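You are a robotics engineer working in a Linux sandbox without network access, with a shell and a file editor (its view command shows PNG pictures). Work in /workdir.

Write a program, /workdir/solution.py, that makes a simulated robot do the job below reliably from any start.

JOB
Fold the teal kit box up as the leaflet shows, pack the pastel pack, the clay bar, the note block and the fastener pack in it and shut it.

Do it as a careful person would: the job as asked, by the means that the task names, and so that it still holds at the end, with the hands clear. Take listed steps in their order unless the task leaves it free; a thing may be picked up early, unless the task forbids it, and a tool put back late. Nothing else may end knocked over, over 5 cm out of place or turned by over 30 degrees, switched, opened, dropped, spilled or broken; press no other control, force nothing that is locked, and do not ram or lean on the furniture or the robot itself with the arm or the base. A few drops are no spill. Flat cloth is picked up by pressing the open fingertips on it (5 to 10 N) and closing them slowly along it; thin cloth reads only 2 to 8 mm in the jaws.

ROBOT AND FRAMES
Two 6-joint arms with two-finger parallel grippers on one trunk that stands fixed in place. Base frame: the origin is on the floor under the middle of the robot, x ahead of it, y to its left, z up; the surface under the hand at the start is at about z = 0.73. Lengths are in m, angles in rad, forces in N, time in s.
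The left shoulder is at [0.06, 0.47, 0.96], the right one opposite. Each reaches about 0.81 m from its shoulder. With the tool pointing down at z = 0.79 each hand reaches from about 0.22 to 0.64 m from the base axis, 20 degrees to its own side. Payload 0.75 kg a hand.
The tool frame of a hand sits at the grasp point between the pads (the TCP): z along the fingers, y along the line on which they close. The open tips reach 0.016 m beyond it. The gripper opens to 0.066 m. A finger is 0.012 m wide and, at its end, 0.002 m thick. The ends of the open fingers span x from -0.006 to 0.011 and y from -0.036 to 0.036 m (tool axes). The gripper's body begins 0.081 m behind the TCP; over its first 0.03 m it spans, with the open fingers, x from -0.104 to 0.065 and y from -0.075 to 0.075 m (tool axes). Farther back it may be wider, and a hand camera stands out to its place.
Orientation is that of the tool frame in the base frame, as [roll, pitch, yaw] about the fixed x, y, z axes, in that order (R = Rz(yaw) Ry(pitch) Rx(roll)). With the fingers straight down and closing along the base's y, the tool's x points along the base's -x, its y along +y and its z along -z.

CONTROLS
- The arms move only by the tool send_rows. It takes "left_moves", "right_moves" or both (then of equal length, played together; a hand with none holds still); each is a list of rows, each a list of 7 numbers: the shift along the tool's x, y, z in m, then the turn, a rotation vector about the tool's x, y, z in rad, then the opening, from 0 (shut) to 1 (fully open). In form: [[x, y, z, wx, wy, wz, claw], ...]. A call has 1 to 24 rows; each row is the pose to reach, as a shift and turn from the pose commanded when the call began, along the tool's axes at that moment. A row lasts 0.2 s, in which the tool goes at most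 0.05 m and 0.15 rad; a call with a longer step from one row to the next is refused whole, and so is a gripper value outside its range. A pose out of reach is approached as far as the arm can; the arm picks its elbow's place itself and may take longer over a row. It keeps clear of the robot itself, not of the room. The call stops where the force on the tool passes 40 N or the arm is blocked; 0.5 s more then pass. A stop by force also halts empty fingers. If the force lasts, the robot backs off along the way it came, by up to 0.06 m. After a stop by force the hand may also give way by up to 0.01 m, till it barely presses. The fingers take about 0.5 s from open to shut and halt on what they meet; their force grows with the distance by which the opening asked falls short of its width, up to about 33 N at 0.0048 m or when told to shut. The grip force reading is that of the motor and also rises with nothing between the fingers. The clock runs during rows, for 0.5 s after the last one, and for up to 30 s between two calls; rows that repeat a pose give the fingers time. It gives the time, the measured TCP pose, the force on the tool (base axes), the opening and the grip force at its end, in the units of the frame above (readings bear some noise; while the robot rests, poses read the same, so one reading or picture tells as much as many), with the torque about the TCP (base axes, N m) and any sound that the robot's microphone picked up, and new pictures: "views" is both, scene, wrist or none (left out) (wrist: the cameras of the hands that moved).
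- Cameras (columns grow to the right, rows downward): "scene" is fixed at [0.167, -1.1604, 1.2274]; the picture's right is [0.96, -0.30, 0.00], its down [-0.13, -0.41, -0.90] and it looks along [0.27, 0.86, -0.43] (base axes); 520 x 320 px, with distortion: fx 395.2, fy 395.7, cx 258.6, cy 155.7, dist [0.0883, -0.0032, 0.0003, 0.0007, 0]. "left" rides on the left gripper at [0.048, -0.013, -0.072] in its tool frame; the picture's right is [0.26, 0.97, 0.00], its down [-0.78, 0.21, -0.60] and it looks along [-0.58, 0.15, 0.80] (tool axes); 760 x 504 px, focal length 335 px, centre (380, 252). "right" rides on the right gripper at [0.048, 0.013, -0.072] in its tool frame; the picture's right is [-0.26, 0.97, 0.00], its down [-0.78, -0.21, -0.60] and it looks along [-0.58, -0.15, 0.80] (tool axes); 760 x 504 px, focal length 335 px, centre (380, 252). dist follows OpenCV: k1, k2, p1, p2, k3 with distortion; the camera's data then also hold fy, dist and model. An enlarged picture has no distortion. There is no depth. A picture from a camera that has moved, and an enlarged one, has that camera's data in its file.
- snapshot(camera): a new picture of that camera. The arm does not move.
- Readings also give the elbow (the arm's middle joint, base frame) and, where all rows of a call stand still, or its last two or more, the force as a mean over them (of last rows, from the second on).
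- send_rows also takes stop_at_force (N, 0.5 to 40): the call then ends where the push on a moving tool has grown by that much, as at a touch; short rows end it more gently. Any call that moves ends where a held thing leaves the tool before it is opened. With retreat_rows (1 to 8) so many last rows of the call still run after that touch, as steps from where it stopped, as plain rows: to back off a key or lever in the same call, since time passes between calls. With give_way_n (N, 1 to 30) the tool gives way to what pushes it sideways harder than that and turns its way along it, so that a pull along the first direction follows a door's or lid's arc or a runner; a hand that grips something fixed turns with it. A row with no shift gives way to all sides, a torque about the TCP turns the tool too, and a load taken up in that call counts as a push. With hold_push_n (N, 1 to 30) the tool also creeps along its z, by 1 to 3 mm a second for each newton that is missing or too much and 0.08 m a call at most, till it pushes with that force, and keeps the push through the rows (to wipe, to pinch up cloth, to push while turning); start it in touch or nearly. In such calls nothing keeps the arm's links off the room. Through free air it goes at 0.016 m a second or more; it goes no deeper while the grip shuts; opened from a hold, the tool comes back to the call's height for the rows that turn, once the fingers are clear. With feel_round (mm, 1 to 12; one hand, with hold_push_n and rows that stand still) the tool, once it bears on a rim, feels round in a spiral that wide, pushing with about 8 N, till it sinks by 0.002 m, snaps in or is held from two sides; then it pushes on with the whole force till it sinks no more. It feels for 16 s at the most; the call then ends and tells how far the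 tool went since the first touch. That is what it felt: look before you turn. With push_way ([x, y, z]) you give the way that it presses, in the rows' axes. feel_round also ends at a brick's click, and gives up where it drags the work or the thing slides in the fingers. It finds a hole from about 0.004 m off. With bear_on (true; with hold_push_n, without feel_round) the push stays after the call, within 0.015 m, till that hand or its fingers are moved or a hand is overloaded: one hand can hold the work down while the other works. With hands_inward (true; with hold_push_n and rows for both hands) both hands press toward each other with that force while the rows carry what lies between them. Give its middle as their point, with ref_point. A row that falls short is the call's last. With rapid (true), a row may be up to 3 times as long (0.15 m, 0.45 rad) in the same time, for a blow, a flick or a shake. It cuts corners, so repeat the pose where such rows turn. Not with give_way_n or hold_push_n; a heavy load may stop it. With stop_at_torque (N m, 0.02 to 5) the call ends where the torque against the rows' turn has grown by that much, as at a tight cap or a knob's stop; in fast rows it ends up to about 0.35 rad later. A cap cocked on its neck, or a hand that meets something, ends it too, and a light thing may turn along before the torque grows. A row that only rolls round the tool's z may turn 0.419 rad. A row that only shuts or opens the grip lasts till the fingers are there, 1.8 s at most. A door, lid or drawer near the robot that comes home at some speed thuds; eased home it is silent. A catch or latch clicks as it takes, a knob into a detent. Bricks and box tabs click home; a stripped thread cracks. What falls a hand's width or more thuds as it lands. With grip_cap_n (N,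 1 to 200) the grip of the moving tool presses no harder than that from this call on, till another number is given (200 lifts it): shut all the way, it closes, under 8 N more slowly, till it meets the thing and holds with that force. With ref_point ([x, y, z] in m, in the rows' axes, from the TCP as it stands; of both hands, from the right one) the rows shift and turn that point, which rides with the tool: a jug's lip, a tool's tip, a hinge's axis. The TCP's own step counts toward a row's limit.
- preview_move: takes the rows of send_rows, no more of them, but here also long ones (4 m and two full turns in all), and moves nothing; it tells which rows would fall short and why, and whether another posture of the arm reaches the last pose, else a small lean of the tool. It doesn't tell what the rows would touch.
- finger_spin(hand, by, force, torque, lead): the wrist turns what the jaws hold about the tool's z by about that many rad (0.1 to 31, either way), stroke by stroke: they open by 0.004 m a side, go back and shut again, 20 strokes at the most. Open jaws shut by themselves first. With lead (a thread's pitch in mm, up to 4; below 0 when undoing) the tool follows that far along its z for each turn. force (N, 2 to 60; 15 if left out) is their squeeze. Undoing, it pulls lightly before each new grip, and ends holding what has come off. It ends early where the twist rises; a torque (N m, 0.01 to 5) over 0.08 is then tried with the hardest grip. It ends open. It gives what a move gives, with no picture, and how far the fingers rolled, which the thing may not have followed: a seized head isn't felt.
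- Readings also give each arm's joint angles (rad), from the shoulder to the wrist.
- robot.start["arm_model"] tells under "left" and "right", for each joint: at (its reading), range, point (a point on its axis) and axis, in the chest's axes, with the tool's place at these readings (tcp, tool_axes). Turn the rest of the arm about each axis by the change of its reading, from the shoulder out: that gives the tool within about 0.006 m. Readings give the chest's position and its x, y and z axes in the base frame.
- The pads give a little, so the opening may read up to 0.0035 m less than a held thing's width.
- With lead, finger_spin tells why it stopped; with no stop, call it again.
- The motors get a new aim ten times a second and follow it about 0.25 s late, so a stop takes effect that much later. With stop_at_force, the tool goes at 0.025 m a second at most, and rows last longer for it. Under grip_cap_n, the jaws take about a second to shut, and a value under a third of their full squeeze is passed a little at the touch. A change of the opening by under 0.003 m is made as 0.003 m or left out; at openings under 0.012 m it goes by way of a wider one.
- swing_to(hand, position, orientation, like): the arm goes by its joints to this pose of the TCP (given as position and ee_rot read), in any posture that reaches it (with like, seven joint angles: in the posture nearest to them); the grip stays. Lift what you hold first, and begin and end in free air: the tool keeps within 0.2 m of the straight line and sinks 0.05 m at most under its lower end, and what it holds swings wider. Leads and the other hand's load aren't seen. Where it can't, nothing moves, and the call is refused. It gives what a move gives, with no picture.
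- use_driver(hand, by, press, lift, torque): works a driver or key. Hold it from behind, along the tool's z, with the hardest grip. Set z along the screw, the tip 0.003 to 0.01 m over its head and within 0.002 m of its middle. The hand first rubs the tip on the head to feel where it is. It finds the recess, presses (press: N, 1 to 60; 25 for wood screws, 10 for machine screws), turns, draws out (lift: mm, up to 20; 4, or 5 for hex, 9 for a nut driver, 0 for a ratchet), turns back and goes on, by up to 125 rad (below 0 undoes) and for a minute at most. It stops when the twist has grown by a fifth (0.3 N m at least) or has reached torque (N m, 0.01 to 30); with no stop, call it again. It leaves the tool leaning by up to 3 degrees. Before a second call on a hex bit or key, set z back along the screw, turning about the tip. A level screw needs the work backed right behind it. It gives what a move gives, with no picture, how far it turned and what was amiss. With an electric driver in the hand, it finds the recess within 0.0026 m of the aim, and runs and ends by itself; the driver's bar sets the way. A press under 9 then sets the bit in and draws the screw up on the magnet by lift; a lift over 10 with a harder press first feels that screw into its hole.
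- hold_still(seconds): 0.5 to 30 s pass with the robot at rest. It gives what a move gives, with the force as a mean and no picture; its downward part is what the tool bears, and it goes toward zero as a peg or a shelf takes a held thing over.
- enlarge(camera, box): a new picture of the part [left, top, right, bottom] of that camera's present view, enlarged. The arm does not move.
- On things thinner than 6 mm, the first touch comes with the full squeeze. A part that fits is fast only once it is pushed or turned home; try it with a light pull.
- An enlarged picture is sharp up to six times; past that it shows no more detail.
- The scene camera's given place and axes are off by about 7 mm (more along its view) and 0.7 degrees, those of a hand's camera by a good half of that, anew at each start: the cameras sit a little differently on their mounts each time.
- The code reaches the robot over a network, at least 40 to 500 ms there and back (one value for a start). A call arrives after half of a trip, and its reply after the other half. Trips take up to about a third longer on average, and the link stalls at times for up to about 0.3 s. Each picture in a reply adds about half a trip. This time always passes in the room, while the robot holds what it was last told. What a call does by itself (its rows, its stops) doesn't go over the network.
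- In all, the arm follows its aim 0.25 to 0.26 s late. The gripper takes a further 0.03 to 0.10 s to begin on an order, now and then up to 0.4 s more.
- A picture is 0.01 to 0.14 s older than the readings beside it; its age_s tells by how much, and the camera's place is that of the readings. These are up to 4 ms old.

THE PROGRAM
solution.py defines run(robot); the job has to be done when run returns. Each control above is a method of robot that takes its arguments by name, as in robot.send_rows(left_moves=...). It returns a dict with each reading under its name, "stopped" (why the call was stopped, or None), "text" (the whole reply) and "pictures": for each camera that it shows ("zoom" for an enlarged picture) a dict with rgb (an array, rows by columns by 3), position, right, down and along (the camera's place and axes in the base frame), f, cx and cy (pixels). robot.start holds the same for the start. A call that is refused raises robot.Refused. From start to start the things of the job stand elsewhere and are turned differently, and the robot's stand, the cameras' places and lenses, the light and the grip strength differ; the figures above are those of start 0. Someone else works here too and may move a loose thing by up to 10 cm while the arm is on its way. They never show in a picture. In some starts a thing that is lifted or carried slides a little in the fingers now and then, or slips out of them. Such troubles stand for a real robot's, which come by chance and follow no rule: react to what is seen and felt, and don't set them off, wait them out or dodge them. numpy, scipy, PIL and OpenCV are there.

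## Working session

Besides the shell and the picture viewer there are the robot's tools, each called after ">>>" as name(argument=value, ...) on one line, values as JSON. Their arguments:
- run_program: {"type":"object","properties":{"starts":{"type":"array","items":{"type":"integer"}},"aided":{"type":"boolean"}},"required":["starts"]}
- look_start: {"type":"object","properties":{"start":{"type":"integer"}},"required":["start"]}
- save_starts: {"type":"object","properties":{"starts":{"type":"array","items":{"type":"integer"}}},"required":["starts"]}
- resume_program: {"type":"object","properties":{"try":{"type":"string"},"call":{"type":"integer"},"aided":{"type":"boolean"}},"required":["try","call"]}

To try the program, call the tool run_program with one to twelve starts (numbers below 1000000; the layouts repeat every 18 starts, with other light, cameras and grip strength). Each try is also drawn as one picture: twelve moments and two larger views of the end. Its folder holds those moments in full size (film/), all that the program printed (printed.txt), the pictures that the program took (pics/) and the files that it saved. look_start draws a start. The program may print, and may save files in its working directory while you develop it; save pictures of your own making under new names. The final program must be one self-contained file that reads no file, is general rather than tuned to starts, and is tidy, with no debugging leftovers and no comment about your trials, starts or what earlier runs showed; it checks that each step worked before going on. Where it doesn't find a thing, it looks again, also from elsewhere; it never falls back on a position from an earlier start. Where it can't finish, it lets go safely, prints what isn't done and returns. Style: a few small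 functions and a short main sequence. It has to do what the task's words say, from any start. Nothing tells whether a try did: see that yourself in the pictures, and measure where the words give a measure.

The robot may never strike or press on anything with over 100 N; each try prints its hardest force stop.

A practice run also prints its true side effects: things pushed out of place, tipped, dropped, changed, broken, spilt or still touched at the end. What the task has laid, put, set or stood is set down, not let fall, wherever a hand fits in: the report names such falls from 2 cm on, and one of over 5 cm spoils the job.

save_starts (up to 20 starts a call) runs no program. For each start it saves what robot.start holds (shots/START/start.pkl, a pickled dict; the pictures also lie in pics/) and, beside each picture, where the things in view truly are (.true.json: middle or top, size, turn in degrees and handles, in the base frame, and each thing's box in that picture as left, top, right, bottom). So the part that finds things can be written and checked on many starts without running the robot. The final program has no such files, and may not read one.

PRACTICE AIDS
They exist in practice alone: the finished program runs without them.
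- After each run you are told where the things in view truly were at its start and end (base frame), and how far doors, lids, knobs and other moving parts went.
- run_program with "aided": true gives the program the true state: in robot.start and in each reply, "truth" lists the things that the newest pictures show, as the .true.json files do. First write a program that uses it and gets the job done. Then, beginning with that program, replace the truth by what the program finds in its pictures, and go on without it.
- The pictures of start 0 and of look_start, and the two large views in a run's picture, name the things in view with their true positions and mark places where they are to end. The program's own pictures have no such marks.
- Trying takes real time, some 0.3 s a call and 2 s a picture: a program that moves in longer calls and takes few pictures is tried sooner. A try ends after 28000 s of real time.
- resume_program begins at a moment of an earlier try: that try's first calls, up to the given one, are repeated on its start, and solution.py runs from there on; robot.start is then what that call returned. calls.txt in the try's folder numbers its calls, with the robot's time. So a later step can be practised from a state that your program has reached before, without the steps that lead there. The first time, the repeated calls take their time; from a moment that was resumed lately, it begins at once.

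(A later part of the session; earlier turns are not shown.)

View /workdir/m.png

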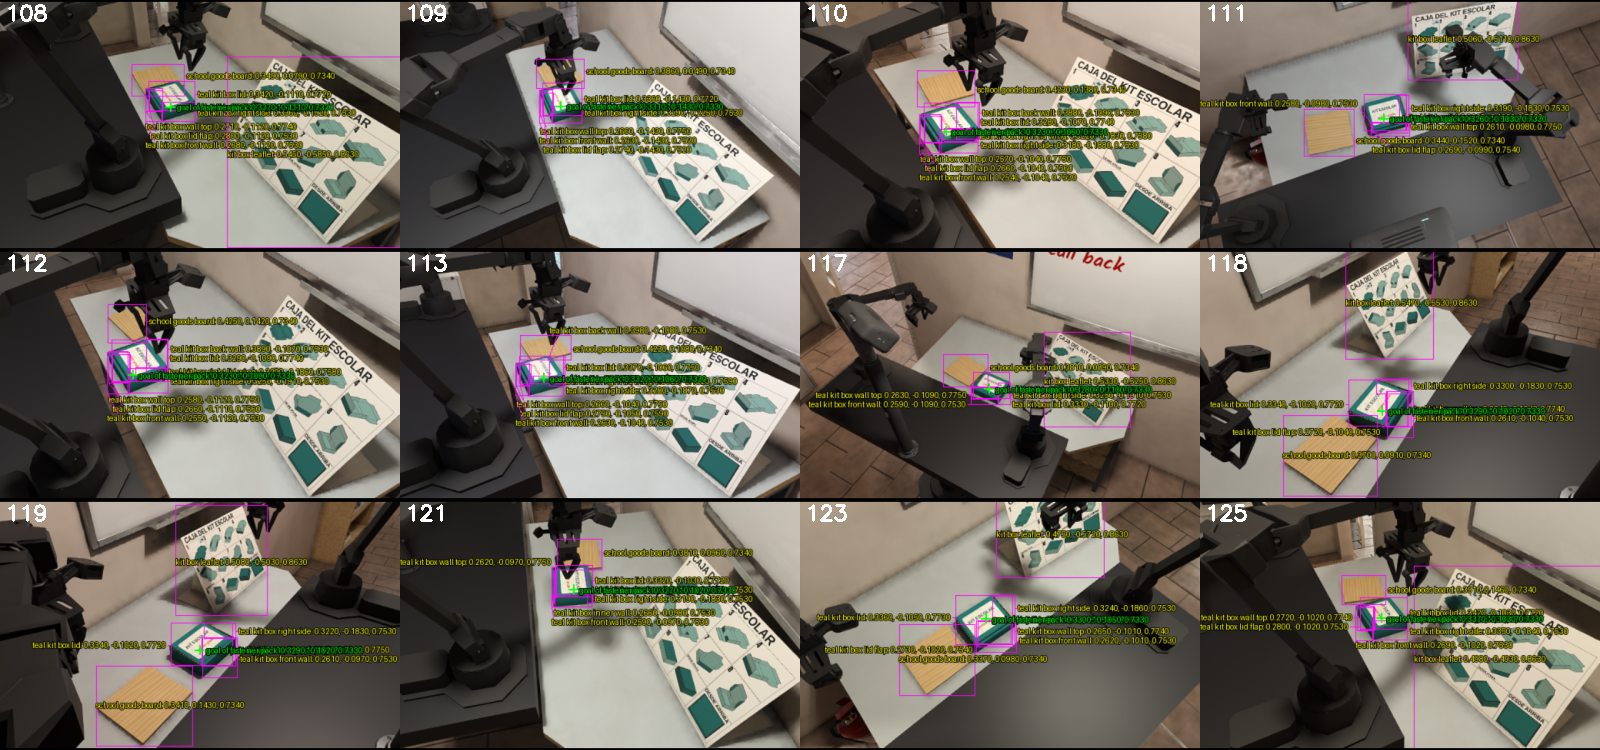

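```bash
cd /workdir && md5sum solution.py old/solution_081.py && wc -l solution.py && ls runs | tail -15 && ls runs/081_start110 && grep -n -i "stop" runs/081_start110/calls.txt | grep -v stop_at | head -20; sed -n 1,5p runs/081_start110/calls.txt | cut -c1-300
```

```text
5d5edb1acee637cdef23033eb1cbe1bf  solution.py
5d5edb1acee637cdef23033eb1cbe1bf  old/solution_081.py
1586 solution.py
078_start22
079_start22
080_start9
081_start108
081_start109
081_start110
081_start111
081_start112
081_start113
081_start117
081_start118
081_start119
081_start121
081_start123
081_start125
calls.txt
film
film.png
pics
printed.txt
solution.py
1 0.9 s swing_to
2 1.8 s swing_to
3 5.7 s send_rows
4 7.3 s send_rows
5 8.5 s send_rows
```

```bash
cd /workdir && cat solution.py | sed -n 1,420p
```

```text
"""Folds the kit box, packs the four goods and shuts it. Lengths are in mm, fold angles in degrees."""
from collections import namedtuple
from contextlib import suppress
from functools import partial

import cv2
import numpy as np
from scipy.spatial.transform import Rotation


class Failed(Exception):
    """A step could not be finished."""


class Stopped(Failed):
    """The robot ended a move early."""


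# ---------------------------------------------------------------- geometry

def vec(*v):
    return np.array(v, float)


def unit(v):
    return np.asarray(v, float) / np.linalg.norm(v)


def rotv(v):
    return cv2.Rodrigues(np.asarray(v, float))[0]


def logr(R):
    return Rotation.from_matrix(R).as_rotvec()


def turn(axis, rad):
    c, s = np.cos(rad), np.sin(rad)
    return np.array(([[1, 0, 0], [0, c, -s], [0, s, c]], [[c, 0, s], [0, 1, 0], [-s, 0, c]],
                     [[c, -s, 0], [s, c, 0], [0, 0, 1]])[axis])


def Rx(deg):
    return turn(0, np.radians(deg))


def Ry(deg):
    return turn(1, np.radians(deg))


def Rz(deg):
    return turn(2, np.radians(deg))


def cos(deg):
    return np.cos(np.radians(deg))


def sin(deg):
    return np.sin(np.radians(deg))


def heading(deg):
    return vec(cos(deg), sin(deg), 0)


def gauss_newton(residual, x, sigma, mean, scale, steps=5):
    """Robust least squares with a Gaussian prior; gives the estimate, its covariance and the residuals."""
    x = np.array(x, float)
    for _ in range(steps):
        r = residual(x)
        J = np.array([(residual(x + e * 0.02) - r) / 0.02 for e in np.eye(len(x))]).T
        w = 0.25 / (1 + (r / scale) ** 2) / max(1, scale)
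        H = J.T @ (J * w[:, None]) + np.diag(sigma ** -2.0)
        x = x - np.linalg.solve(H, J.T @ (w * r) + (x - mean) / sigma ** 2)
    return x, np.linalg.inv(H), residual(x)


# ---------------------------------------------------------------- arms

# The point between the fingertips' ends, the tool's axes, the opening and the force to bear with (N).
Pose = namedtuple("Pose", "p R gap push", defaults=(np.zeros(3),))
OPEN, FULL_GRIP = 66.0, 200
TIP = vec(3.4, 0, 15.8)                  # the fingertips' end, from the TCP
DOWN = np.diag([-1.0, 1.0, -1.0])
LINKS = np.array([(0, 0, 0), (60, 0, 300), (200, 0, 0), (100, 0, 0), (100, 0, 0), (99.8, 0, 0)])
FLANGE = np.array([[0, 0, 1.0], [0, 1, 0], [-1, 0, 0]])
LOW = vec(-3.0, -1.75, 0.3, -2.9, -1.75, -2.9)
HIGH = vec(3.0, 1.205, 3.05, 2.9, 2.15, 2.9)
STIFFNESS = vec(70, 215, 185, 75, 110, 30)


def axes(toward, lean, camera):
    """Tool axes: the wrist leans by `lean` to the heading `toward`, the camera's side faces the heading `camera`."""
    return Rz(toward) @ Ry(lean) @ Rz(camera - toward - 180) @ DOWN


def shifted(pose, shift):
    return pose._replace(p=pose.p + shift, push=np.zeros(3))


def raised(pose, height):
    return shifted(pose, vec(0, 0, height))


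def backed(pose, distance):
    return shifted(pose, -distance * pose.R[:, 2])


class Arm:
    """Kinematics of one arm. Joint values are those of the motors; `offset` turns them into true angles."""

    def __init__(self, name, reading):
        self.name, self.side = name, 1 if name == "left" else -1
        self.shoulder = vec(60, 470 * self.side, 960)
        self.offset, self.mount, self.white = np.zeros(6), np.zeros(6), np.ones(3)
        self.read(reading)
        self.gap = self.width
        self.adopt_reading()

    def read(self, reading):
        p = 1000 * vec(*reading[self.name + "_position"])
        R = Rotation.from_euler("xyz", reading[self.name + "_ee_rot"]).as_matrix()
        self.joints = list(reading[self.name + "_joint angles"])
        q = vec(*self.joints)[[0, 1, 3, 4, 5, 6]] * (-self.side, 1, 1, -self.side, 1, -self.side)
        self.q = self.refine(p + R @ TIP, R, q)
        self.width = 1000 * reading[self.name + "_gripper_width"]

    def adopt_reading(self):
        """Makes the place where the arm has got to its goal."""
        self.goal, self.lean, self.trim, self.push = self.q, np.zeros(6), np.zeros(6), np.zeros(3)
        self.sent = self.command(self.q)

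    def chain(self, q):
        p, R, points, axes = self.shoulder, np.eye(3), [], []
        for axis, angle, link in zip((2, 1, 1, 0, 1, 0), q - vec(0, 0, np.pi / 2, 0, 0, 0), LINKS):
            points.append(p)
            axes.append(R[:, axis])
            R = R @ turn(axis, angle)
            p = p + R @ link
        R = R @ FLANGE
        return p + R @ TIP, R, np.array(points), np.array(axes)

    def refine(self, p, R, q):
        for _ in range(12):
            p0, R0, points, axes = self.chain(q)
            e = np.r_[(p - p0) / 300, logr(R @ R0.T)]
            if np.abs(e).max() < 1e-5:
                break
            J = np.vstack([np.cross(axes, p0 - points).T / 300, axes.T])
            d = np.linalg.solve(J.T @ J + 1e-4 * np.eye(6), J.T @ e)
            q = q + d * min(1, 0.3 / np.abs(d).max())
        return q

    def tip(self, q):
        """True pose of the fingertips at these motor angles."""
        return self.chain(q + self.offset / 1000)[:2]

    @property
    def pose(self):
        return Pose(*self.tip(self.goal), self.gap, self.push)

    @property
    def miss(self):
        """How far the fingertips are from their goal."""
        return np.linalg.norm(self.tip(self.goal)[0] - self.tip(self.q)[0])

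    def solve(self, p, R, near=None):
        """Motor angles for a true pose, or None out of reach. `near` picks the wrist's posture."""
        w = p - R @ (TIP + vec(0, 0, 199.8)) - self.shoulder
        upper, span = np.hypot(60, 300), np.linalg.norm(w)
        if span > upper + 299:
            return None
        rise = np.arcsin(w[2] / span) + np.arccos((upper ** 2 + span ** 2 - 300 ** 2) / (2 * upper * span))
        pitch = np.pi - np.arccos((upper ** 2 + 300 ** 2 - span ** 2) / (600 * upper)) - rise
        waist, shoulder = np.arctan2(w[1], w[0]), np.arctan2(300, 60) - rise
        M = (turn(2, waist) @ turn(1, pitch)).T @ R @ FLANGE.T
        options = [vec(waist, shoulder, pitch + np.pi / 2 - shoulder, np.arctan2(s * M[1, 0], -s * M[2, 0]),
                       s * np.arccos(np.clip(M[0, 0], -1, 1)), np.arctan2(s * M[0, 1], s * M[0, 2]))
                   - self.offset / 1000 for s in (1, -1)]
        q = options[0] if near is None else min(options, key=lambda o: abs(o[3] - near[3]))
        return q if (q > LOW).all() and (q < HIGH).all() else None

    def reaches(self, pose):
        """Whether the pose is within reach with the elbow still bent and the shoulder able to give the push."""
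        q = self.solve(pose.p, pose.R)
        return q is not None and q[2] > 0.62 and (q + sum(self.friction(q)) + self.strain(q, pose.push))[1] < HIGH[1]

    def first_reached(self, poses):
        """The first of the poses that is within reach, else the last."""
        return next(filter(self.reaches, poses), poses[-1])

    def friction(self, q):
        """Half width of the band in which each joint comes to rest, and the lead that makes up for its sag."""
        tip, _, points, axes = self.chain(q)
        weight = sum(share * np.cross(axes, p - points)[:, 2] * (np.arange(6) <= last) for share, p, last in
                     ((0.5, points[2], 1), (0.35, points[4], 2), (0.15, tip, 4))) / 1000
        return ((vec(4.8, 4, 5, 2.7, 2.5, 6) + 24 * np.abs(weight)) / 1000, vec(0, 60, 62, 320, 140, 0) * weight / 1000)

    def strain(self, q, push):
        """How far the soft joints give under a push."""
        tip, _, points, axes = self.chain(q)
        return np.cross(axes, tip - points) @ push / 1000 / STIFFNESS

    def command(self, q):
        """Makes q the goal; gives the TCP pose to command so that the tip gets there and bears with `push`."""
        step = q - self.goal
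        self.lean = np.clip(self.lean + step / 0.0015, -1, 1)
        self.trim *= np.exp(-np.abs(step[:3]).sum() / 0.6)
        self.goal = q
        band, sag = self.friction(q)
        p, R = self.chain(q + self.lean * band + sag + self.strain(q, self.push) + self.trim)[:2]
        return p - R @ TIP, R


class Hands:
    """Moves the two arms along paths given in the base frame."""

    def __init__(self, robot):
        self.robot = robot
        self.left, self.right = Arm("left", robot.start), Arm("right", robot.start)
        self.clicks, self.bare_table = 0, None

    def play(self, paths, **options):
        """paths: arm -> list of (motor angles, opening, push), a row each."""
        rows = []
        for i in range(max(map(len, paths.values()))):
            steps = {}
            for arm, path in paths.items():
                q, arm.gap, arm.push = path[min(i, len(path) - 1)]
                (p0, R0), (p, R) = rows[-1][arm][:2] if rows else arm.sent, arm.command(q)
                steps[arm] = (p0, R0, p - p0, logr(R0.T @ R))
            count = 1 + int(max(max(np.linalg.norm(d) / 48, np.linalg.norm(w) / 0.145) for _, _, d, w in steps.values()))
            rows += [{arm: (p + f * d, R @ rotv(f * w), arm.gap) for arm, (p, R, d, w) in steps.items()}
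                     for f in np.arange(1, count + 1) / count]
        for first in range(0, len(rows), 24):
            self.send(rows[first:first + 24], options)

    def send(self, rows, options):
        moves = {}
        for arm in rows[0]:
            (p0, R0), arm.sent = arm.sent, rows[-1][arm][:2]
            moves[arm.name + "_moves"] = np.array([[*(R0.T @ (p - p0) / 1000), *logr(R0.T @ R), np.clip(gap / OPEN, 0, 1)]
                                                   for p, R, gap in (row[arm] for row in rows)]).tolist()
        reply = self.robot.send_rows(**moves, **options)
        self.clicks += reply["text"].count("click")
        for arm in (self.left, self.right):
            arm.read(reply)
        short = [arm for arm in rows[0] if reply["stopped"] or arm.name + " hand out of reach" in reply["text"]]
        if short:
            for arm in short:
                arm.adopt_reading()
            self.realign()
            raise Stopped(reply["stopped"] or f"the {short[0].name} hand fell short")

    def realign(self):
        """Makes the robot's commanded poses those that are reckoned with here: rows only add to them, and stops alter them."""
        for arm in (self.left, self.right):
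            p, R = arm.sent
            with suppress(self.robot.Refused):
                arm.read(self.robot.swing_to(hand=arm.name, position=(p / 1000).tolist(), like=arm.joints,
                                             orientation=Rotation.from_matrix(R).as_euler("xyz").tolist()))

    @staticmethod
    def straight(arm, poses, speed):
        """Rows along straight lines through the poses, at `speed` mm a row."""
        q, path = arm.goal, []
        here = arm.pose
        for pose in poses:
            w = logr(here.R.T @ pose.R)
            count = int(np.ceil(max(np.linalg.norm(pose.p - here.p) / speed, np.linalg.norm(w) / min(0.125, speed / 70), 0.1)))
            for f in np.arange(1, count + 1) / count:
                q = arm.solve(here.p + f * (pose.p - here.p), here.R @ rotv(f * w), q)
                if q is None:
                    raise Failed(f"the {arm.name} hand cannot reach {np.round(pose.p)}")
                path.append((q, here.gap + f * (pose.gap - here.gap), here.push + f * (pose.push - here.push)))
            here = pose
        return path

    @staticmethod
    def by_joints(arm, pose):
        """Rows that take the joints evenly to a pose."""
        q = arm.solve(pose.p, pose.R)
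        if q is None:
            raise Failed(f"the {arm.name} hand cannot reach {np.round(pose.p)}")
        fine = [arm.goal + f * (q - arm.goal) for f in np.linspace(0, 1, 13)]
        tips = [arm.tip(a) for a in fine]
        most = max(max(np.linalg.norm(b[0] - a[0]) / 32, np.linalg.norm(logr(a[1].T @ b[1])) / 0.11)
                   for a, b in zip(tips, tips[1:]))
        count = int(12 * most) + 1
        return [(arm.goal + (q - arm.goal) * (i + 1) / count, pose.gap, pose.push) for i in range(count)]

    def line(self, arm, *poses, speed=20, **options):
        self.play({arm: self.straight(arm, poses, speed)}, **options)

    def insist(self, arm, *poses, speed=20):
        """Works through the poses; after a stop it goes on from the nearest of them."""
        for _ in range(3):
            try:
                return self.line(arm, *poses, speed=speed)
            except Stopped:
                poses = poses[int(np.argmin([np.linalg.norm(pose.p - arm.pose.p) for pose in poses])):]
        raise Failed(f"the {arm.name} hand is blocked")

    def swing(self, arm, pose):
        self.play({arm: self.by_joints(arm, pose)})

    def stay(self, arm, gap=None, rows=2, **options):
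        self.play({arm: [(arm.goal, arm.gap if gap is None else gap, arm.push)] * rows}, **options)

    def settle(self, arm, within=1.2):
        """Corrects what friction has left between the goal and the reading, unless the hand is held back."""
        for _ in range(3):
            error = arm.goal - arm.q
            if not within < arm.miss < 14:
                break
            band = arm.friction(arm.goal)[0]
            wrong = np.abs(error) > vec(0.7, 0.7, 1, 3, 2, 5) / 1000
            lean = np.where(wrong, np.sign(error), arm.lean)
            arm.trim += np.where(lean == arm.lean, error * wrong, -0.25 * lean * band)
            arm.lean = lean
            self.stay(arm)


# ---------------------------------------------------------------- the box

TABLE, CARD = 730.0, 3.0


def _across(half):
    return half + [(u, -v) for u, v in half[::-1]]


def _panels():
    """name: (parent, a point of the crease, its axis, outline) on the flat blank; x runs to the lid, y to the left."""
    panels = {
        "floor": (None, None, None, _across([(-66.5, 81.5), (66.5, 81.5)])),
        "front": ("floor", (-66.5, 0), (0, 1), _across([(-109.6, 83), (-66.5, 83)])),
        "top": ("front", (-109.6, 0), (0, 1), _across([(-116.3, 78.5), (-109.6, 78.5)])),
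        "inner": ("top", (-116.3, 0), (0, 1), _across([(-157, 76.7), (-116.3, 78.5)])),
        "back": ("floor", (66.5, 0), (0, -1), _across([(66.5, 83), (109.6, 83)])),
        "lid": ("back", (109.6, 0), (0, -1), _across([(109.6, 78), (232.3, 78)])),
        "flap": ("lid", (232.3, 0), (0, -1), _across([(232.3, 72.7), (266.6, 61)])),
    }
    for s in (1, -1):
        for name, parent, point, axis, outline in (
            ("side", "floor", (0, 81.5), (s, 0), [(-64.5, 81.5), (-64.5, 124.6), (63.2, 124.6), (63.2, 81.5)]),
            ("front ear", ("side", s), (-63.2, 0), (0, 1),
             [(-117.4, 83.6), (-117.4, 112.6), (-98.5, 122.4), (-63.2, 122.4), (-63.2, 83.6)]),
            ("back ear", ("side", s), (63.2, 0), (0, -1), [(63.2, 85), (63.2, 122.7), (93, 122.7), (112, 113), (112, 85)]),
            ("wing", "lid", (0, 77.1), (s, 0),
             [(114.7, 77.1), (117, 86.5), (125.7, 96.3), (138, 104.8), (154, 112.7), (211.8, 112.7), (225.7, 77.1)]),
        ):
            panels[name, s] = (parent, (point[0], point[1] * s), axis, [(u, v * s) for u, v in outline])
    return panels


def _rim_samples():
    """Points along every panel's outline: panel number, place and direction on the blank."""
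    rows = []
    for k, (_, _, _, outline) in enumerate(PANELS.values()):
        for a, b in zip(np.array(outline, float), np.roll(outline, -1, 0)):
            length = np.linalg.norm(b - a)
            count = int((length - 3) / 4 + 0.5)
            rows += [[k, *(a + (b - a) * (1.5 + (i + 0.5) / count * (length - 3)) / length), *unit(b - a)]
                     for i in range(count)]
    return np.array(rows)


PANELS = _panels()
RIM = _rim_samples()


class Place:
    """Where a thing stands: the middle of its underside, and how it is turned."""

    def __init__(self, x, y, yaw, z):
        self.x, self.y, self.yaw, self.z = x, y, yaw, z
        self.origin, self.R = vec(x, y, z), Rz(yaw)

    def pose(self, p, R, gap, push=(0, 0, 0)):
        """A pose of the fingertips, from the thing's frame into the base frame."""
        return Pose(self.origin + self.R @ np.asarray(p, float), self.R @ R, gap, self.R @ np.asarray(push, float))

    def local(self, p):
        return (p - self.origin) @ self.R


class Box(Place):
    """Where the box's floor lies and how far each crease is folded."""

    def __init__(self, x, y, yaw, z=TABLE, folds=None):
        super().__init__(x, y, yaw, z)
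        self.folds = dict(folds or {})

    def fold(self, name):
        return self.folds.get(name, 0)

    def folded(self, folds):
        return Box(self.x, self.y, self.yaw, self.z, {**self.folds, **folds})

    def moved(self, x, y, yaw):
        return Box(x, y, yaw, self.z, self.folds)

    def point(self, name, u, v, w=0):
        """A point of the blank (w from its middle plane, up) on that panel, in the box's frame."""
        R, t = self.frames()[name]
        return self.local(t + R @ vec(u, v, w))

    def frames(self):
        """name -> (R, t), which take a point of the flat blank's middle plane into the base frame."""
        frames = {"floor": (self.R, self.origin + vec(0, 0, CARD / 2))}
        for name, (parent, point, axis, _) in PANELS.items():
            if parent:
                R, c = rotv(np.radians(self.fold(name)) * vec(*axis, 0)), vec(*point, 0)
                Rp, tp = frames[parent]
                frames[name] = (Rp @ R, tp + Rp @ (c - R @ c))
        return frames

    def place(self, panel, points):
```

```bash
cd /workdir && sed -n 420,860p solution.py
```

```text
    def place(self, panel, points):
        """Points of the blank, each on the panel of the given number, in the base frame."""
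        frames = self.frames()
        R, t = (np.array([frames[name][i] for name in PANELS]) for i in (0, 1))
        return np.einsum("nij,nj->ni", R[panel], points) + t[panel]

    def solids(self):
        """The corners of each panel's two faces."""
        return [np.array([(u, v, z) for z in (-CARD / 2, CARD / 2) for u, v in PANELS[name][3]]) @ R.T + t
                for name, (R, t) in self.frames().items()]


# ---------------------------------------------------------------- pictures

Camera = namedtuple("Camera", "t R f centre")
MOUNTS = {s: (vec(48.3, -12.8 * s, -72.4), Rotation.from_matrix(
    [[0.256 * s, -0.7756, -0.577], [0.9667, 0.2055 * s, 0.1526 * s], [0, -0.5969, 0.8023]]).as_matrix()) for s in (1, -1)}


def project(cam, points):
    q = (points - cam.t) @ cam.R
    return q[..., :2] / np.maximum(q[..., 2:], 1e-3) * cam.f + cam.centre


def onto_level(cam, pixels, z):
    rays = np.c_[(pixels - cam.centre) / cam.f, np.ones(len(pixels))] @ cam.R.T
    return cam.t + rays * ((z - cam.t[2]) / np.minimum(rays[:, 2:], -1e-3))


def sample(image, pixels, how=cv2.INTER_LINEAR):
    q = (pixels - 0.5).astype(np.float32).reshape(len(pixels), -1, 2)
    return cv2.remap(image, q[..., 0], q[..., 1], how)


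def draw(cam, shape, solids):
    """The mask that these convex solids cover."""
    mask = np.zeros(shape[:2], np.uint8)
    for corners in solids:
        depth = (corners - cam.t) @ cam.R[:, 2] - 10
        near, far = depth < 0, depth >= 0
        if far.any():
            f = (depth[far, None] / (depth[far, None] - depth[None, near]))[..., None]
            cut = corners[far, None] * (1 - f) + corners[None, near] * f
            pixels = project(cam, np.vstack([corners[far], cut.reshape(-1, 3)]))
            cv2.fillConvexPoly(mask, cv2.convexHull(np.round((pixels - 0.5) * 8).astype(np.int32)), 1, shift=3)
    return mask


def tealness(rgb):
    cold = (rgb[..., 1] + rgb[..., 2]) / 2
    return (cold - rgb[..., 0]) / (cold + rgb[..., 0] + 8)


class View:
    """One picture of a hand's camera, with the arm's readings at that moment."""

    def __init__(self, hands, arm):
        picture = hands.robot.snapshot(camera=arm.name)["pictures"][arm.name]
        self.arm, self.q, self.width = arm, arm.q, arm.width
        self.rgb = cv2.GaussianBlur(picture["rgb"].astype(np.float32), (0, 0), 0.8)
        self.f, self.centre = picture["f"], vec(picture["cx"], picture["cy"])

    def mounted(self, mount):
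        """The camera in the frame of the TCP."""
        t, R = MOUNTS[self.arm.side]
        return Camera(t + mount[:3], rotv(mount[3:] / 1000) @ R, self.f, self.centre)

    def camera(self, offset=None, mount=None):
        cam = self.mounted(self.arm.mount if mount is None else mount)
        p, R = self.arm.chain(self.q + (self.arm.offset if offset is None else offset) / 1000)[:2]
        return cam._replace(t=p + R @ (cam.t - TIP), R=R @ cam.R)


def nudged(cam, x):
    return cam._replace(t=cam.t + x[:3], R=rotv(x[3:6] / 1000) @ cam.R)


def steepest(level, allowed, reach):
    """For profiles sampled every half pixel from -reach-5 to reach+5: where the best allowed rise is, or nan."""
    i = np.arange(10, level.shape[1] - 10)
    at = i / 2 - reach - 5
    before, rise, after = (level[:, i + d + 1] - level[:, i + d - 1] for d in (-1, 0, 1))
    score = np.where(allowed(i) & (rise >= before) & (rise >= after), rise / (level[:, i + 6] + 1), 0)
    best = (np.arange(len(level)), (score * np.exp(-0.5 * (at / reach) ** 2)).argmax(1))
    fine = 0.25 * (before - after)[best] / np.minimum((before - 2 * rise + after)[best], -1e-6)
    return np.where(score[best] > 0.05, at[best[1]] + fine, np.nan)


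def profiles(image, pixels, normals, reach):
    return sample(image, pixels[:, None] + normals[:, None] * np.arange(-reach - 5, reach + 5.1, 0.5)[:, None])


def across(cam, points, directions):
    """Pixels of the points, and unit normals there to lines in these directions."""
    pixels = project(cam, points)
    d = project(cam, points + 0.1 * directions) - pixels
    return pixels, d[:, ::-1] * (1, -1) / (np.linalg.norm(d, axis=1)[:, None] + 1e-9)


def finger_edges(width):
    """Points, directions and sides of the fingers' outline as the hand's camera sees it, in the frame of the TCP."""
    rows = []
    for s in (1, -1):
        y = width / 2 + 0.14
        rows += [(8.27 + 0.206 * d, s * (y + 2.3 + 0.425 * d), 15.6 - d, 0.206, 0.425 * s, -1, s) for d in np.linspace(2, 26, 14)]
        rows += [(x, s * y, 15.6, 1, 0, 0, s) for x in np.linspace(0, 6.8, 8)]
        rows += [(-1.5 - 0.347 * d, s * (y + 0.094 * d), 15.6 - d, -0.347, 0.094 * s, -1, s) for d in np.linspace(2, 50, 18)]
    rows = np.array(rows)
    return rows[:, :3], rows[:, 3:6], rows[:, 6]


def match_fingers(views, mount, reach):
    """Finds the open fingers' outline in the mean of the views; gives the residuals as a function of the mount."""
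    view, bright = views[0], np.mean([v.rgb.max(2) for v in views], 0)
    points, directions, side = finger_edges(view.width)
    cam = view.mounted(mount)
    pixels, normals = across(cam, points, directions)
    inside = project(cam, np.c_[side * 0 + 4, side * (view.width / 2 + 2), side * 0])
    normals *= np.sign(np.sum((pixels - inside) * normals, 1))[:, None]
    level = profiles(bright, pixels, normals, reach)
    shift = steepest(level, lambda i: level[:, i + 5] > np.maximum(1.5 * level[:, i - 5], 0.55 * np.median(bright)), reach)
    ok = np.isfinite(shift)
    target = np.sum(pixels * normals, 1)[ok] + shift[ok]
    return lambda m: np.sum(project(view.mounted(m), points[ok]) * normals[ok], 1) - target


def outline(cam, shape, box):
    """The box's outer edge in a picture: panel numbers, points on the blank and outward normals in the picture."""
    panel, flat = RIM[:, 0].astype(int), np.c_[RIM[:, 1:3], np.zeros(len(RIM))]
    middle = box.place(panel, flat)
    pixels, normals = across(cam, middle, box.place(panel, flat + np.c_[RIM[:, 3:], flat[:, 2]]) - middle)
    upper = np.sign(np.sum((project(cam, box.place(panel, flat + (0, 0, 1))) - pixels) * normals, 1))
    mask, found = draw(cam, shape, box.solids()), []
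    for s in (1, -1):
        points = np.c_[flat[:, :2], s * upper * CARD / 2]
        pixels = project(cam, box.place(panel, points))
        covered = sample(mask, pixels[:, None] + s * normals[:, None] * vec(-2, 2, 4, 6)[:, None], cv2.INTER_NEAREST)
        ok = ((covered == (1, 0, 0, 0)).all(1) & ((middle - cam.t) @ cam.R[:, 2] > 25)
              & (pixels > 8).all(1) & (pixels < vec(shape[1], shape[0]) - 8).all(1))
        found.append((panel[ok], points[ok], s * normals[ok]))
    return [np.concatenate(part) for part in zip(*found)]


def match_box(view, cam, box, reach):
    """Finds the edge between teal card and lighter ground; gives the residuals as a function of camera and box."""
    panel, points, normals = outline(cam, view.rgb.shape, box)
    if not len(panel):
        return lambda c, b: np.zeros(0)
    pixels = project(cam, box.place(panel, points))
    colours = profiles(view.rgb, pixels, normals, reach)
    red, teal = colours[..., 0], tealness(colours)
    shift = steepest(red, lambda i: ((np.maximum(teal[:, i - 6], teal[:, i - 10]) > 0.17) & (teal[:, i + 6] < 0.12)
                                     & (red[:, i + 4] > 1.6 * red[:, i - 4]) & (red[:, i + 6] > 45)), reach)
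    ok = np.isfinite(shift)
    target = np.sum(pixels * normals, 1)[ok] + shift[ok]
    return lambda c, b: np.sum(project(c, b.place(panel[ok], points[ok])) * normals[ok], 1) - target


def register(view, box):
    """Matches one view of the flat blank, with the camera's pose free; None if it does not fit."""
    start, x, box = view.camera(), np.zeros(6), search([view], box, {})
    for reach in (40, 30, 20, 12, 6, 3):
        match = match_box(view, nudged(start, x), box, reach)
        x, _, r = gauss_newton(lambda y: match(nudged(start, y), box), x, vec(12, 12, 8, 50, 50, 50), 0, reach / 4, 4)
    return match if (np.abs(r) < 1).sum() > max(50, 0.6 * len(r)) else None


def calibrate(hands, views, box):
    """Fits joint offsets, camera mounts and the blank's place to the views; gives the blank."""
    arms = (hands.left, hands.right)
    fingers = {}
    for arm in arms:
        own = [v for v in views if v.arm is arm]
        for reach in (45, 25, 14, 8, 4, 3):
            fingers[arm] = match_fingers(own, arm.mount, reach)
            arm.mount, _, r = gauss_newton(fingers[arm], arm.mount, vec(3, 3, 3, 5, 5, 5), 0, reach / 4)
        if np.sum(np.abs(r) < 1) < 62:
            raise Failed(f"the {arm.name} fingers are not seen well enough")
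    matches = [(v, m) for v in views if (m := register(v, box))]
    if min(sum(v.arm is arm for v, _ in matches) for arm in arms) < 3:
        raise Failed("the blank is not seen well enough")

    def residual(x):
        part = {arm: x[4 + 12 * i:16 + 12 * i] for i, arm in enumerate(arms)}
        return np.concatenate([m(v.camera(*np.split(part[v.arm], 2)), Box(*x[:4])) for v, m in matches]
                              + [3 * fingers[arm](part[arm][6:]) for arm in arms])

    mean = np.r_[box.x, box.y, box.yaw, box.z, np.zeros(24)]
    sigma = np.r_[20, 20, 5, 3, np.tile([15, 10, 10, 40, 40, 40, 3, 3, 3, 5, 5, 5], 2)]
    x = mean + np.r_[np.zeros(10), hands.left.mount, np.zeros(6), hands.right.mount]
    for scale in (20, 4, 1.5):
        x, _, r = gauss_newton(residual, x, sigma, mean, scale, 2)
    if np.mean(np.abs(r) < 2) < 0.7:
        raise Failed("the views of the blank do not agree")
    hands.left.offset, hands.left.mount, hands.right.offset, hands.right.mount = np.split(x[4:], 4)
    return Box(*x[:4])


# ---------------------------------------------------------------- finding the blank

def looking_at(point, R, distance):
    """The pose with these axes from which the camera sees the point past the open fingers."""
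    return Pose(point - R @ (unit((-0.3, 0, 0.95)) * distance + vec(48, 0, -72) - TIP), R, OPEN)


def park(hands, arm):
    """Takes a hand out of the other's way; the left one then overlooks the goods."""
    pose = Pose(vec(340, 310, 1030), axes(0, 0, 90), OPEN) if arm.side > 0 else Pose(vec(290, -370, 1040), DOWN, OPEN)
    if np.linalg.norm(arm.pose.p - pose.p) > 1:
        hands.swing(arm, pose)


def view_at(hands, arm, pose):
    hands.swing(arm, pose)
    hands.stay(arm)
    return View(hands, arm)


def find_blank(hands):
    """Where the flat blank roughly lies."""
    guesses = [Box(x, y, yaw) for x in range(230, 500, 50) for y in range(-320, 30, 50) for yaw in (-30, 0, 30)]
    for x, y in ((390, -150), (390, -40), (360, -270), (480, -150)):
        view = view_at(hands, hands.right, looking_at(vec(x, y, TABLE), DOWN, 410))
        maps = card_maps([view])
        box = search([view], max(guesses, key=partial(overlap, maps)), {})
        if overlap(maps, box) > 0.5 * overlap([(cam, card * 0 + 1) for cam, card in maps], box) > 200:
            return box
    raise Failed("the blank is not found")


def table_colour(views):
    """The colour cast of a camera, taken from the grey table."""
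    grid = np.mgrid[200:600:8, -250:300:8, TABLE:TABLE + 1].reshape(3, -1).T
    colours = np.vstack([sample(v.rgb, project(v.camera(), grid))[:, 0] for v in views])
    colours = colours[(colours.min(1) > 45) & (tealness(colours) < 0.12)]
    return np.median(colours / colours.mean(1, keepdims=True), 0)


def survey(hands):
    """Finds the blank, takes views of it from many postures of both arms, and calibrates on them."""
    looks = {hands.right: ((0, 15, 180, 290), (-90, 20, 120, 250), (-90, 25, -110, 230), (180, 10, -150, 200),
                           (90, 15, 170, 220), (-150, 30, 150, 230), (0, 25, -140, 260)),
             hands.left: ((90, 25, 180, 290), (60, 35, 110, 250), (110, 35, -150, 230), (130, 35, 150, 210),
                          (90, 45, 90, 230), (45, 35, 170, 250), (100, 30, 60, 280))}
    park(hands, hands.left)
    box, views = find_blank(hands), []
    middle = vec(np.clip(box.x + 30, 350, 380), np.clip(box.y, -200, -100), TABLE)
    for arm in looks:
        own = []
        for toward, lean, camera, distance in looks[arm]:
            poses = (looking_at(middle + (0, d * arm.side, 0), axes(toward, lean, camera), distance) for d in range(0, 200, 20))
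            own += [view_at(hands, arm, pose) for pose in list(filter(arm.reaches, poses))[:1]]
        arm.white = table_colour(own)
        views += own
        park(hands, arm)
    return calibrate(hands, views, box)


# ---------------------------------------------------------------- following the box

def card_and_ground(rgb):
    """Masks of teal card and of light ground; what is dark is neither."""
    card = (tealness(rgb) > 0.2) & (np.abs(rgb[..., 1] - rgb[..., 2]) < 0.25 * rgb.max(2))
    return card, ~card & (rgb.max(2) > 70)


def card_maps(views, scale=0.25):
    """For each view, scaled down: the camera, and a map that is +1 on card and -1 on ground."""
    maps = []
    for view in views:
        cam = view.camera()
        card, ground = card_and_ground(cv2.resize(view.rgb, None, fx=scale, fy=scale, interpolation=cv2.INTER_AREA))
        maps.append((cam._replace(f=cam.f * scale, centre=cam.centre * scale), card.astype(float) - ground))
    return maps


def overlap(maps, box):
    solids = box.solids()
    return sum(np.sum(draw(cam, card.shape, solids) * card) for cam, card in maps)


def search(views, box, loose, steps=(32, 16, 8, 4, 2)):
    """Coarse place of the box and angles of the loose creases (name: range), by the area that it covers."""
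    maps = card_maps(views)
    for step in steps:
        while step:
            moved = [box.moved(box.x + x, box.y + y, box.yaw + turned / 2)
                     for x, y, turned in step * np.vstack([np.zeros(3), np.eye(3), -np.eye(3)])]
            best = int(np.argmax([overlap(maps, b) for b in moved]))
            box = moved[best]
            if best == 0:
                break
        for name, (low, high) in loose.items() if step in (0, 2, 8) else ():
            now = box.fold(name)
            box = max((box.folded({name: a}) for a in [now, *np.arange(low, high + 1, 6)]),
                      key=lambda b: overlap(maps, b) - 0.15 * abs(b.fold(name) - now))
    return box


def fit_edges(views, box, loose):
    """Fits the box's place and its creases to the views' edges; gives the box and the edge points' residuals."""
    names = [name for name in PANELS if name in loose or box.fold(name)]
    cams = [v.camera() for v in views]

    def unpack(x):
        return (Box(x[0], x[1], x[2], box.z, dict(zip(names, x[3:]))),
                [nudged(cam, y) for cam, y in zip(cams, x[3 + len(names):].reshape(-1, 6))])

    x = mean = np.r_[box.x, box.y, box.yaw, [box.fold(name) for name in names], np.zeros(6 * len(views))]
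    sigma = np.r_[10, 10, 5, [12 if name in loose else 3 for name in names], np.tile([0.5] * 3 + [2] * 3, len(views))]
    for reach in (12, 6, 3):
        guess, seen_from = unpack(x)
        matches = [match_box(v, cam, guess, reach) for v, cam in zip(views, seen_from)]

        def residual(y):
            b, c = unpack(y)
            return np.concatenate([match(cam, b) for match, cam in zip(matches, c)])

        x, _, r = gauss_newton(residual, x, sigma, mean, reach / 4, 2)
    return unpack(x)[0], r


def fit(views, box, loose):
    """The best fit from the guesses that the box is as expected, is folded otherwise or has moved; and whether it is good."""
    guesses = (box, search(views, box, loose, (0, 4, 2)), search(views, box, loose))
    maps = card_maps(views, 0.5)
    found, r = max((fit_edges(views, guess, loose) for guess in guesses),
                   key=lambda result: overlap(maps, result[0]) / 3 + np.sum(np.abs(result[1]) < 1))
    return found, np.sum(np.abs(r) < 1) > max(60, 0.6 * len(r))


def view_from(hands, arm, point, toward, slant=35, distance=300):
    """A view of the point from this heading, `slant` off the vertical."""
    camera = point + Rz(toward) @ Ry(slant) @ vec(0, 0, distance)
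    camera[2] = max(camera[2], TABLE + 245)
    poses = [Pose(camera - R @ (MOUNTS[arm.side][0] - TIP), R, OPEN)
             for R in (axes(toward, slant - less, toward) for less in (26, 34, 42, 50))]
    return view_at(hands, arm, arm.first_reached(poses))


def scene_masks(hands):
    """Where the fixed camera sees card, and where the bright, bare table."""
    rgb = cv2.GaussianBlur(hands.robot.snapshot(camera="scene")["pictures"]["scene"]["rgb"].astype(np.float32), (0, 0), 1)
    bright = rgb.min(2) > 0.75 * np.percentile(rgb.min(2), 90)
    return card_and_ground(rgb)[0], cv2.erode(bright.astype(np.uint8), np.ones((5, 5))) > 0


def observe(hands, box, loose):
    """Looks at the box with the right hand, again from elsewhere if need be, and gives it as it stands now."""
    hands.realign()
    park(hands, hands.left)
    for headings in ((-130, 155), (170, -115), (140, -150)):
        centre = vec(60, 0, 60) if box.fold("back") + box.fold("lid") > 25 else vec(60 * ("back" in loose), 0, 0)
        found, good = fit([view_from(hands, hands.right, box.origin + box.R @ centre, h) for h in headings], box, loose)
        if good and np.linalg.norm(found.origin - box.origin) < 40:
            hands.bare_table = scene_masks(hands)[1]
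            return found
        if good or np.linalg.norm(found.origin - box.origin) < 120:
            box = box.moved(found.x, found.y, found.yaw)
    raise Failed("the box is not seen well enough")


def check_unmoved(hands):
    """Before the first touch after a look: has card appeared where the scene camera saw none?"""
    bare, hands.bare_table = hands.bare_table, None
    if bare is not None:
        appeared = np.sum(scene_masks(hands)[0] & bare)
        if appeared > 15:
            raise Failed("the box has been moved")


# ---------------------------------------------------------------- seeing the goods

# Size (width, length, height), colour (hues and least saturation), place in the box and where along it it is gripped.
Good = namedtuple("Good", "name size colour slot grip")
GOODS = (Good("note block", (38, 46, 17), (305, 372, 0.17), (28, -44), 10),
         Good("pastel pack", (46, 78, 17), (42, 68, 0.45), (30, 28), -22),
         Good("fastener pack", (32, 50, 18), (205, 240, 0.28), (-21, -41), 10),
         Good("clay bar", (30, 70, 18), (95, 142, 0.3), (-21, 30), -16))
WOOD, BOARD = (22, 42, 0.27), 9.0


def coloured(view, colour, shade=0):
    """Mask of a colour, without what is darker than `shade` times its bright parts."""
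    low, high, least = colour
    hue, saturation, value = cv2.split(cv2.cvtColor((view.rgb / view.arm.white).astype(np.float32), cv2.COLOR_RGB2HSV))
    mask = ((hue - low) % 360 < high - low) & (saturation > least) & (value > 35)
    return (mask & (value > shade * np.percentile(np.append(value[mask], 0), 90))).astype(np.uint8)


def clutter(hands, box):
    """Points of the board and the goods that lie to the left of the box."""
    park(hands, hands.left)
    view, points = View(hands, hands.left), []
    for colour, height in [(WOOD, BOARD)] + [(good.colour, BOARD + good.size[2]) for good in GOODS]:
        mask = cv2.morphologyEx(coloured(view, colour, 0.45), cv2.MORPH_OPEN, np.ones((7, 7)))
        points.append(onto_level(view.camera(), np.argwhere(mask)[::3, ::-1] + 0.5, box.z + height))
    points = np.vstack(points)
    return points[(box.local(points)[:, 1] > 84) & (np.abs(points[:, 0] - 390) < 160)]


def patches(view, good):
    """Outlines of the patches of the good's colour: first as they are, then with the glare that they touch."""
    colour, bright = coloured(view, good.colour, 0.35), view.rgb.max(2)
    glare = (bright > 170) & ((view.rgb / view.arm.white).min(2) > 0.6 * bright)
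    for mask in (colour, colour | glare):
        mask = cv2.morphologyEx(cv2.morphologyEx(mask, cv2.MORPH_OPEN, np.ones((5, 5))), cv2.MORPH_CLOSE, np.ones((9, 9)))
        for contour in cv2.findContours(mask, cv2.RETR_LIST, cv2.CHAIN_APPROX_NONE)[0]:
            hull = cv2.convexHull(contour)
            inside = cv2.fillConvexPoly(np.zeros_like(mask), hull, 1)
            if inside.sum() > 400 and colour[inside > 0].mean() > 0.15:
                yield hull, inside


def spot(view, good, box, base=None):
    """Where the good lies in this view, or None. Unless `base` is given, what is round it tells what it lies on."""
    for hull, inside in patches(view, good):
        ring = cv2.dilate(inside, np.ones((21, 21))) > cv2.dilate(inside, np.ones((9, 9)))
        z = base or box.z + (BOARD if coloured(view, WOOD)[ring].mean() > 0.25
                             else CARD * (card_and_ground(view.rgb)[0][ring].mean() > 0.3))
        points = onto_level(view.camera(), hull[:, 0] + 0.5, z + good.size[2] - 2)
        (x, y), sides, yaw = cv2.minAreaRect(points[:, :2].astype(np.float32))
        excess = np.sort(sides) - good.size[:2]
        if (excess > -5).all() and (excess < 10).all():
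            return Place(x, y, yaw + 90 * (sides[0] > sides[1]), z)
    return None


def find_good(hands, good, box, near):
    """Looks for the good near that point and then round about, from several sides because of glare."""
    for x, y in (near[:2], (380, box.y + 270), (380, box.y + 140), (box.x, box.y), (300, 260), (460, 200),
                 (box.x + 120, box.y + 60), (box.x, box.y - 120)):
        arm, other = (hands.left, hands.right)[::1 if y > box.y + 55 else -1]
        park(hands, other)
        for toward, lean in ((90, 22), (90, 40), (160, 25)):
            pose = looking_at(vec(x, y, box.z), axes(toward * arm.side, lean, -90 * arm.side), 330)
            place = arm.reaches(pose) and spot(view_at(hands, arm, pose), good, box)
            if place:
                return place
    raise Failed(f"the {good.name} is not found")
```

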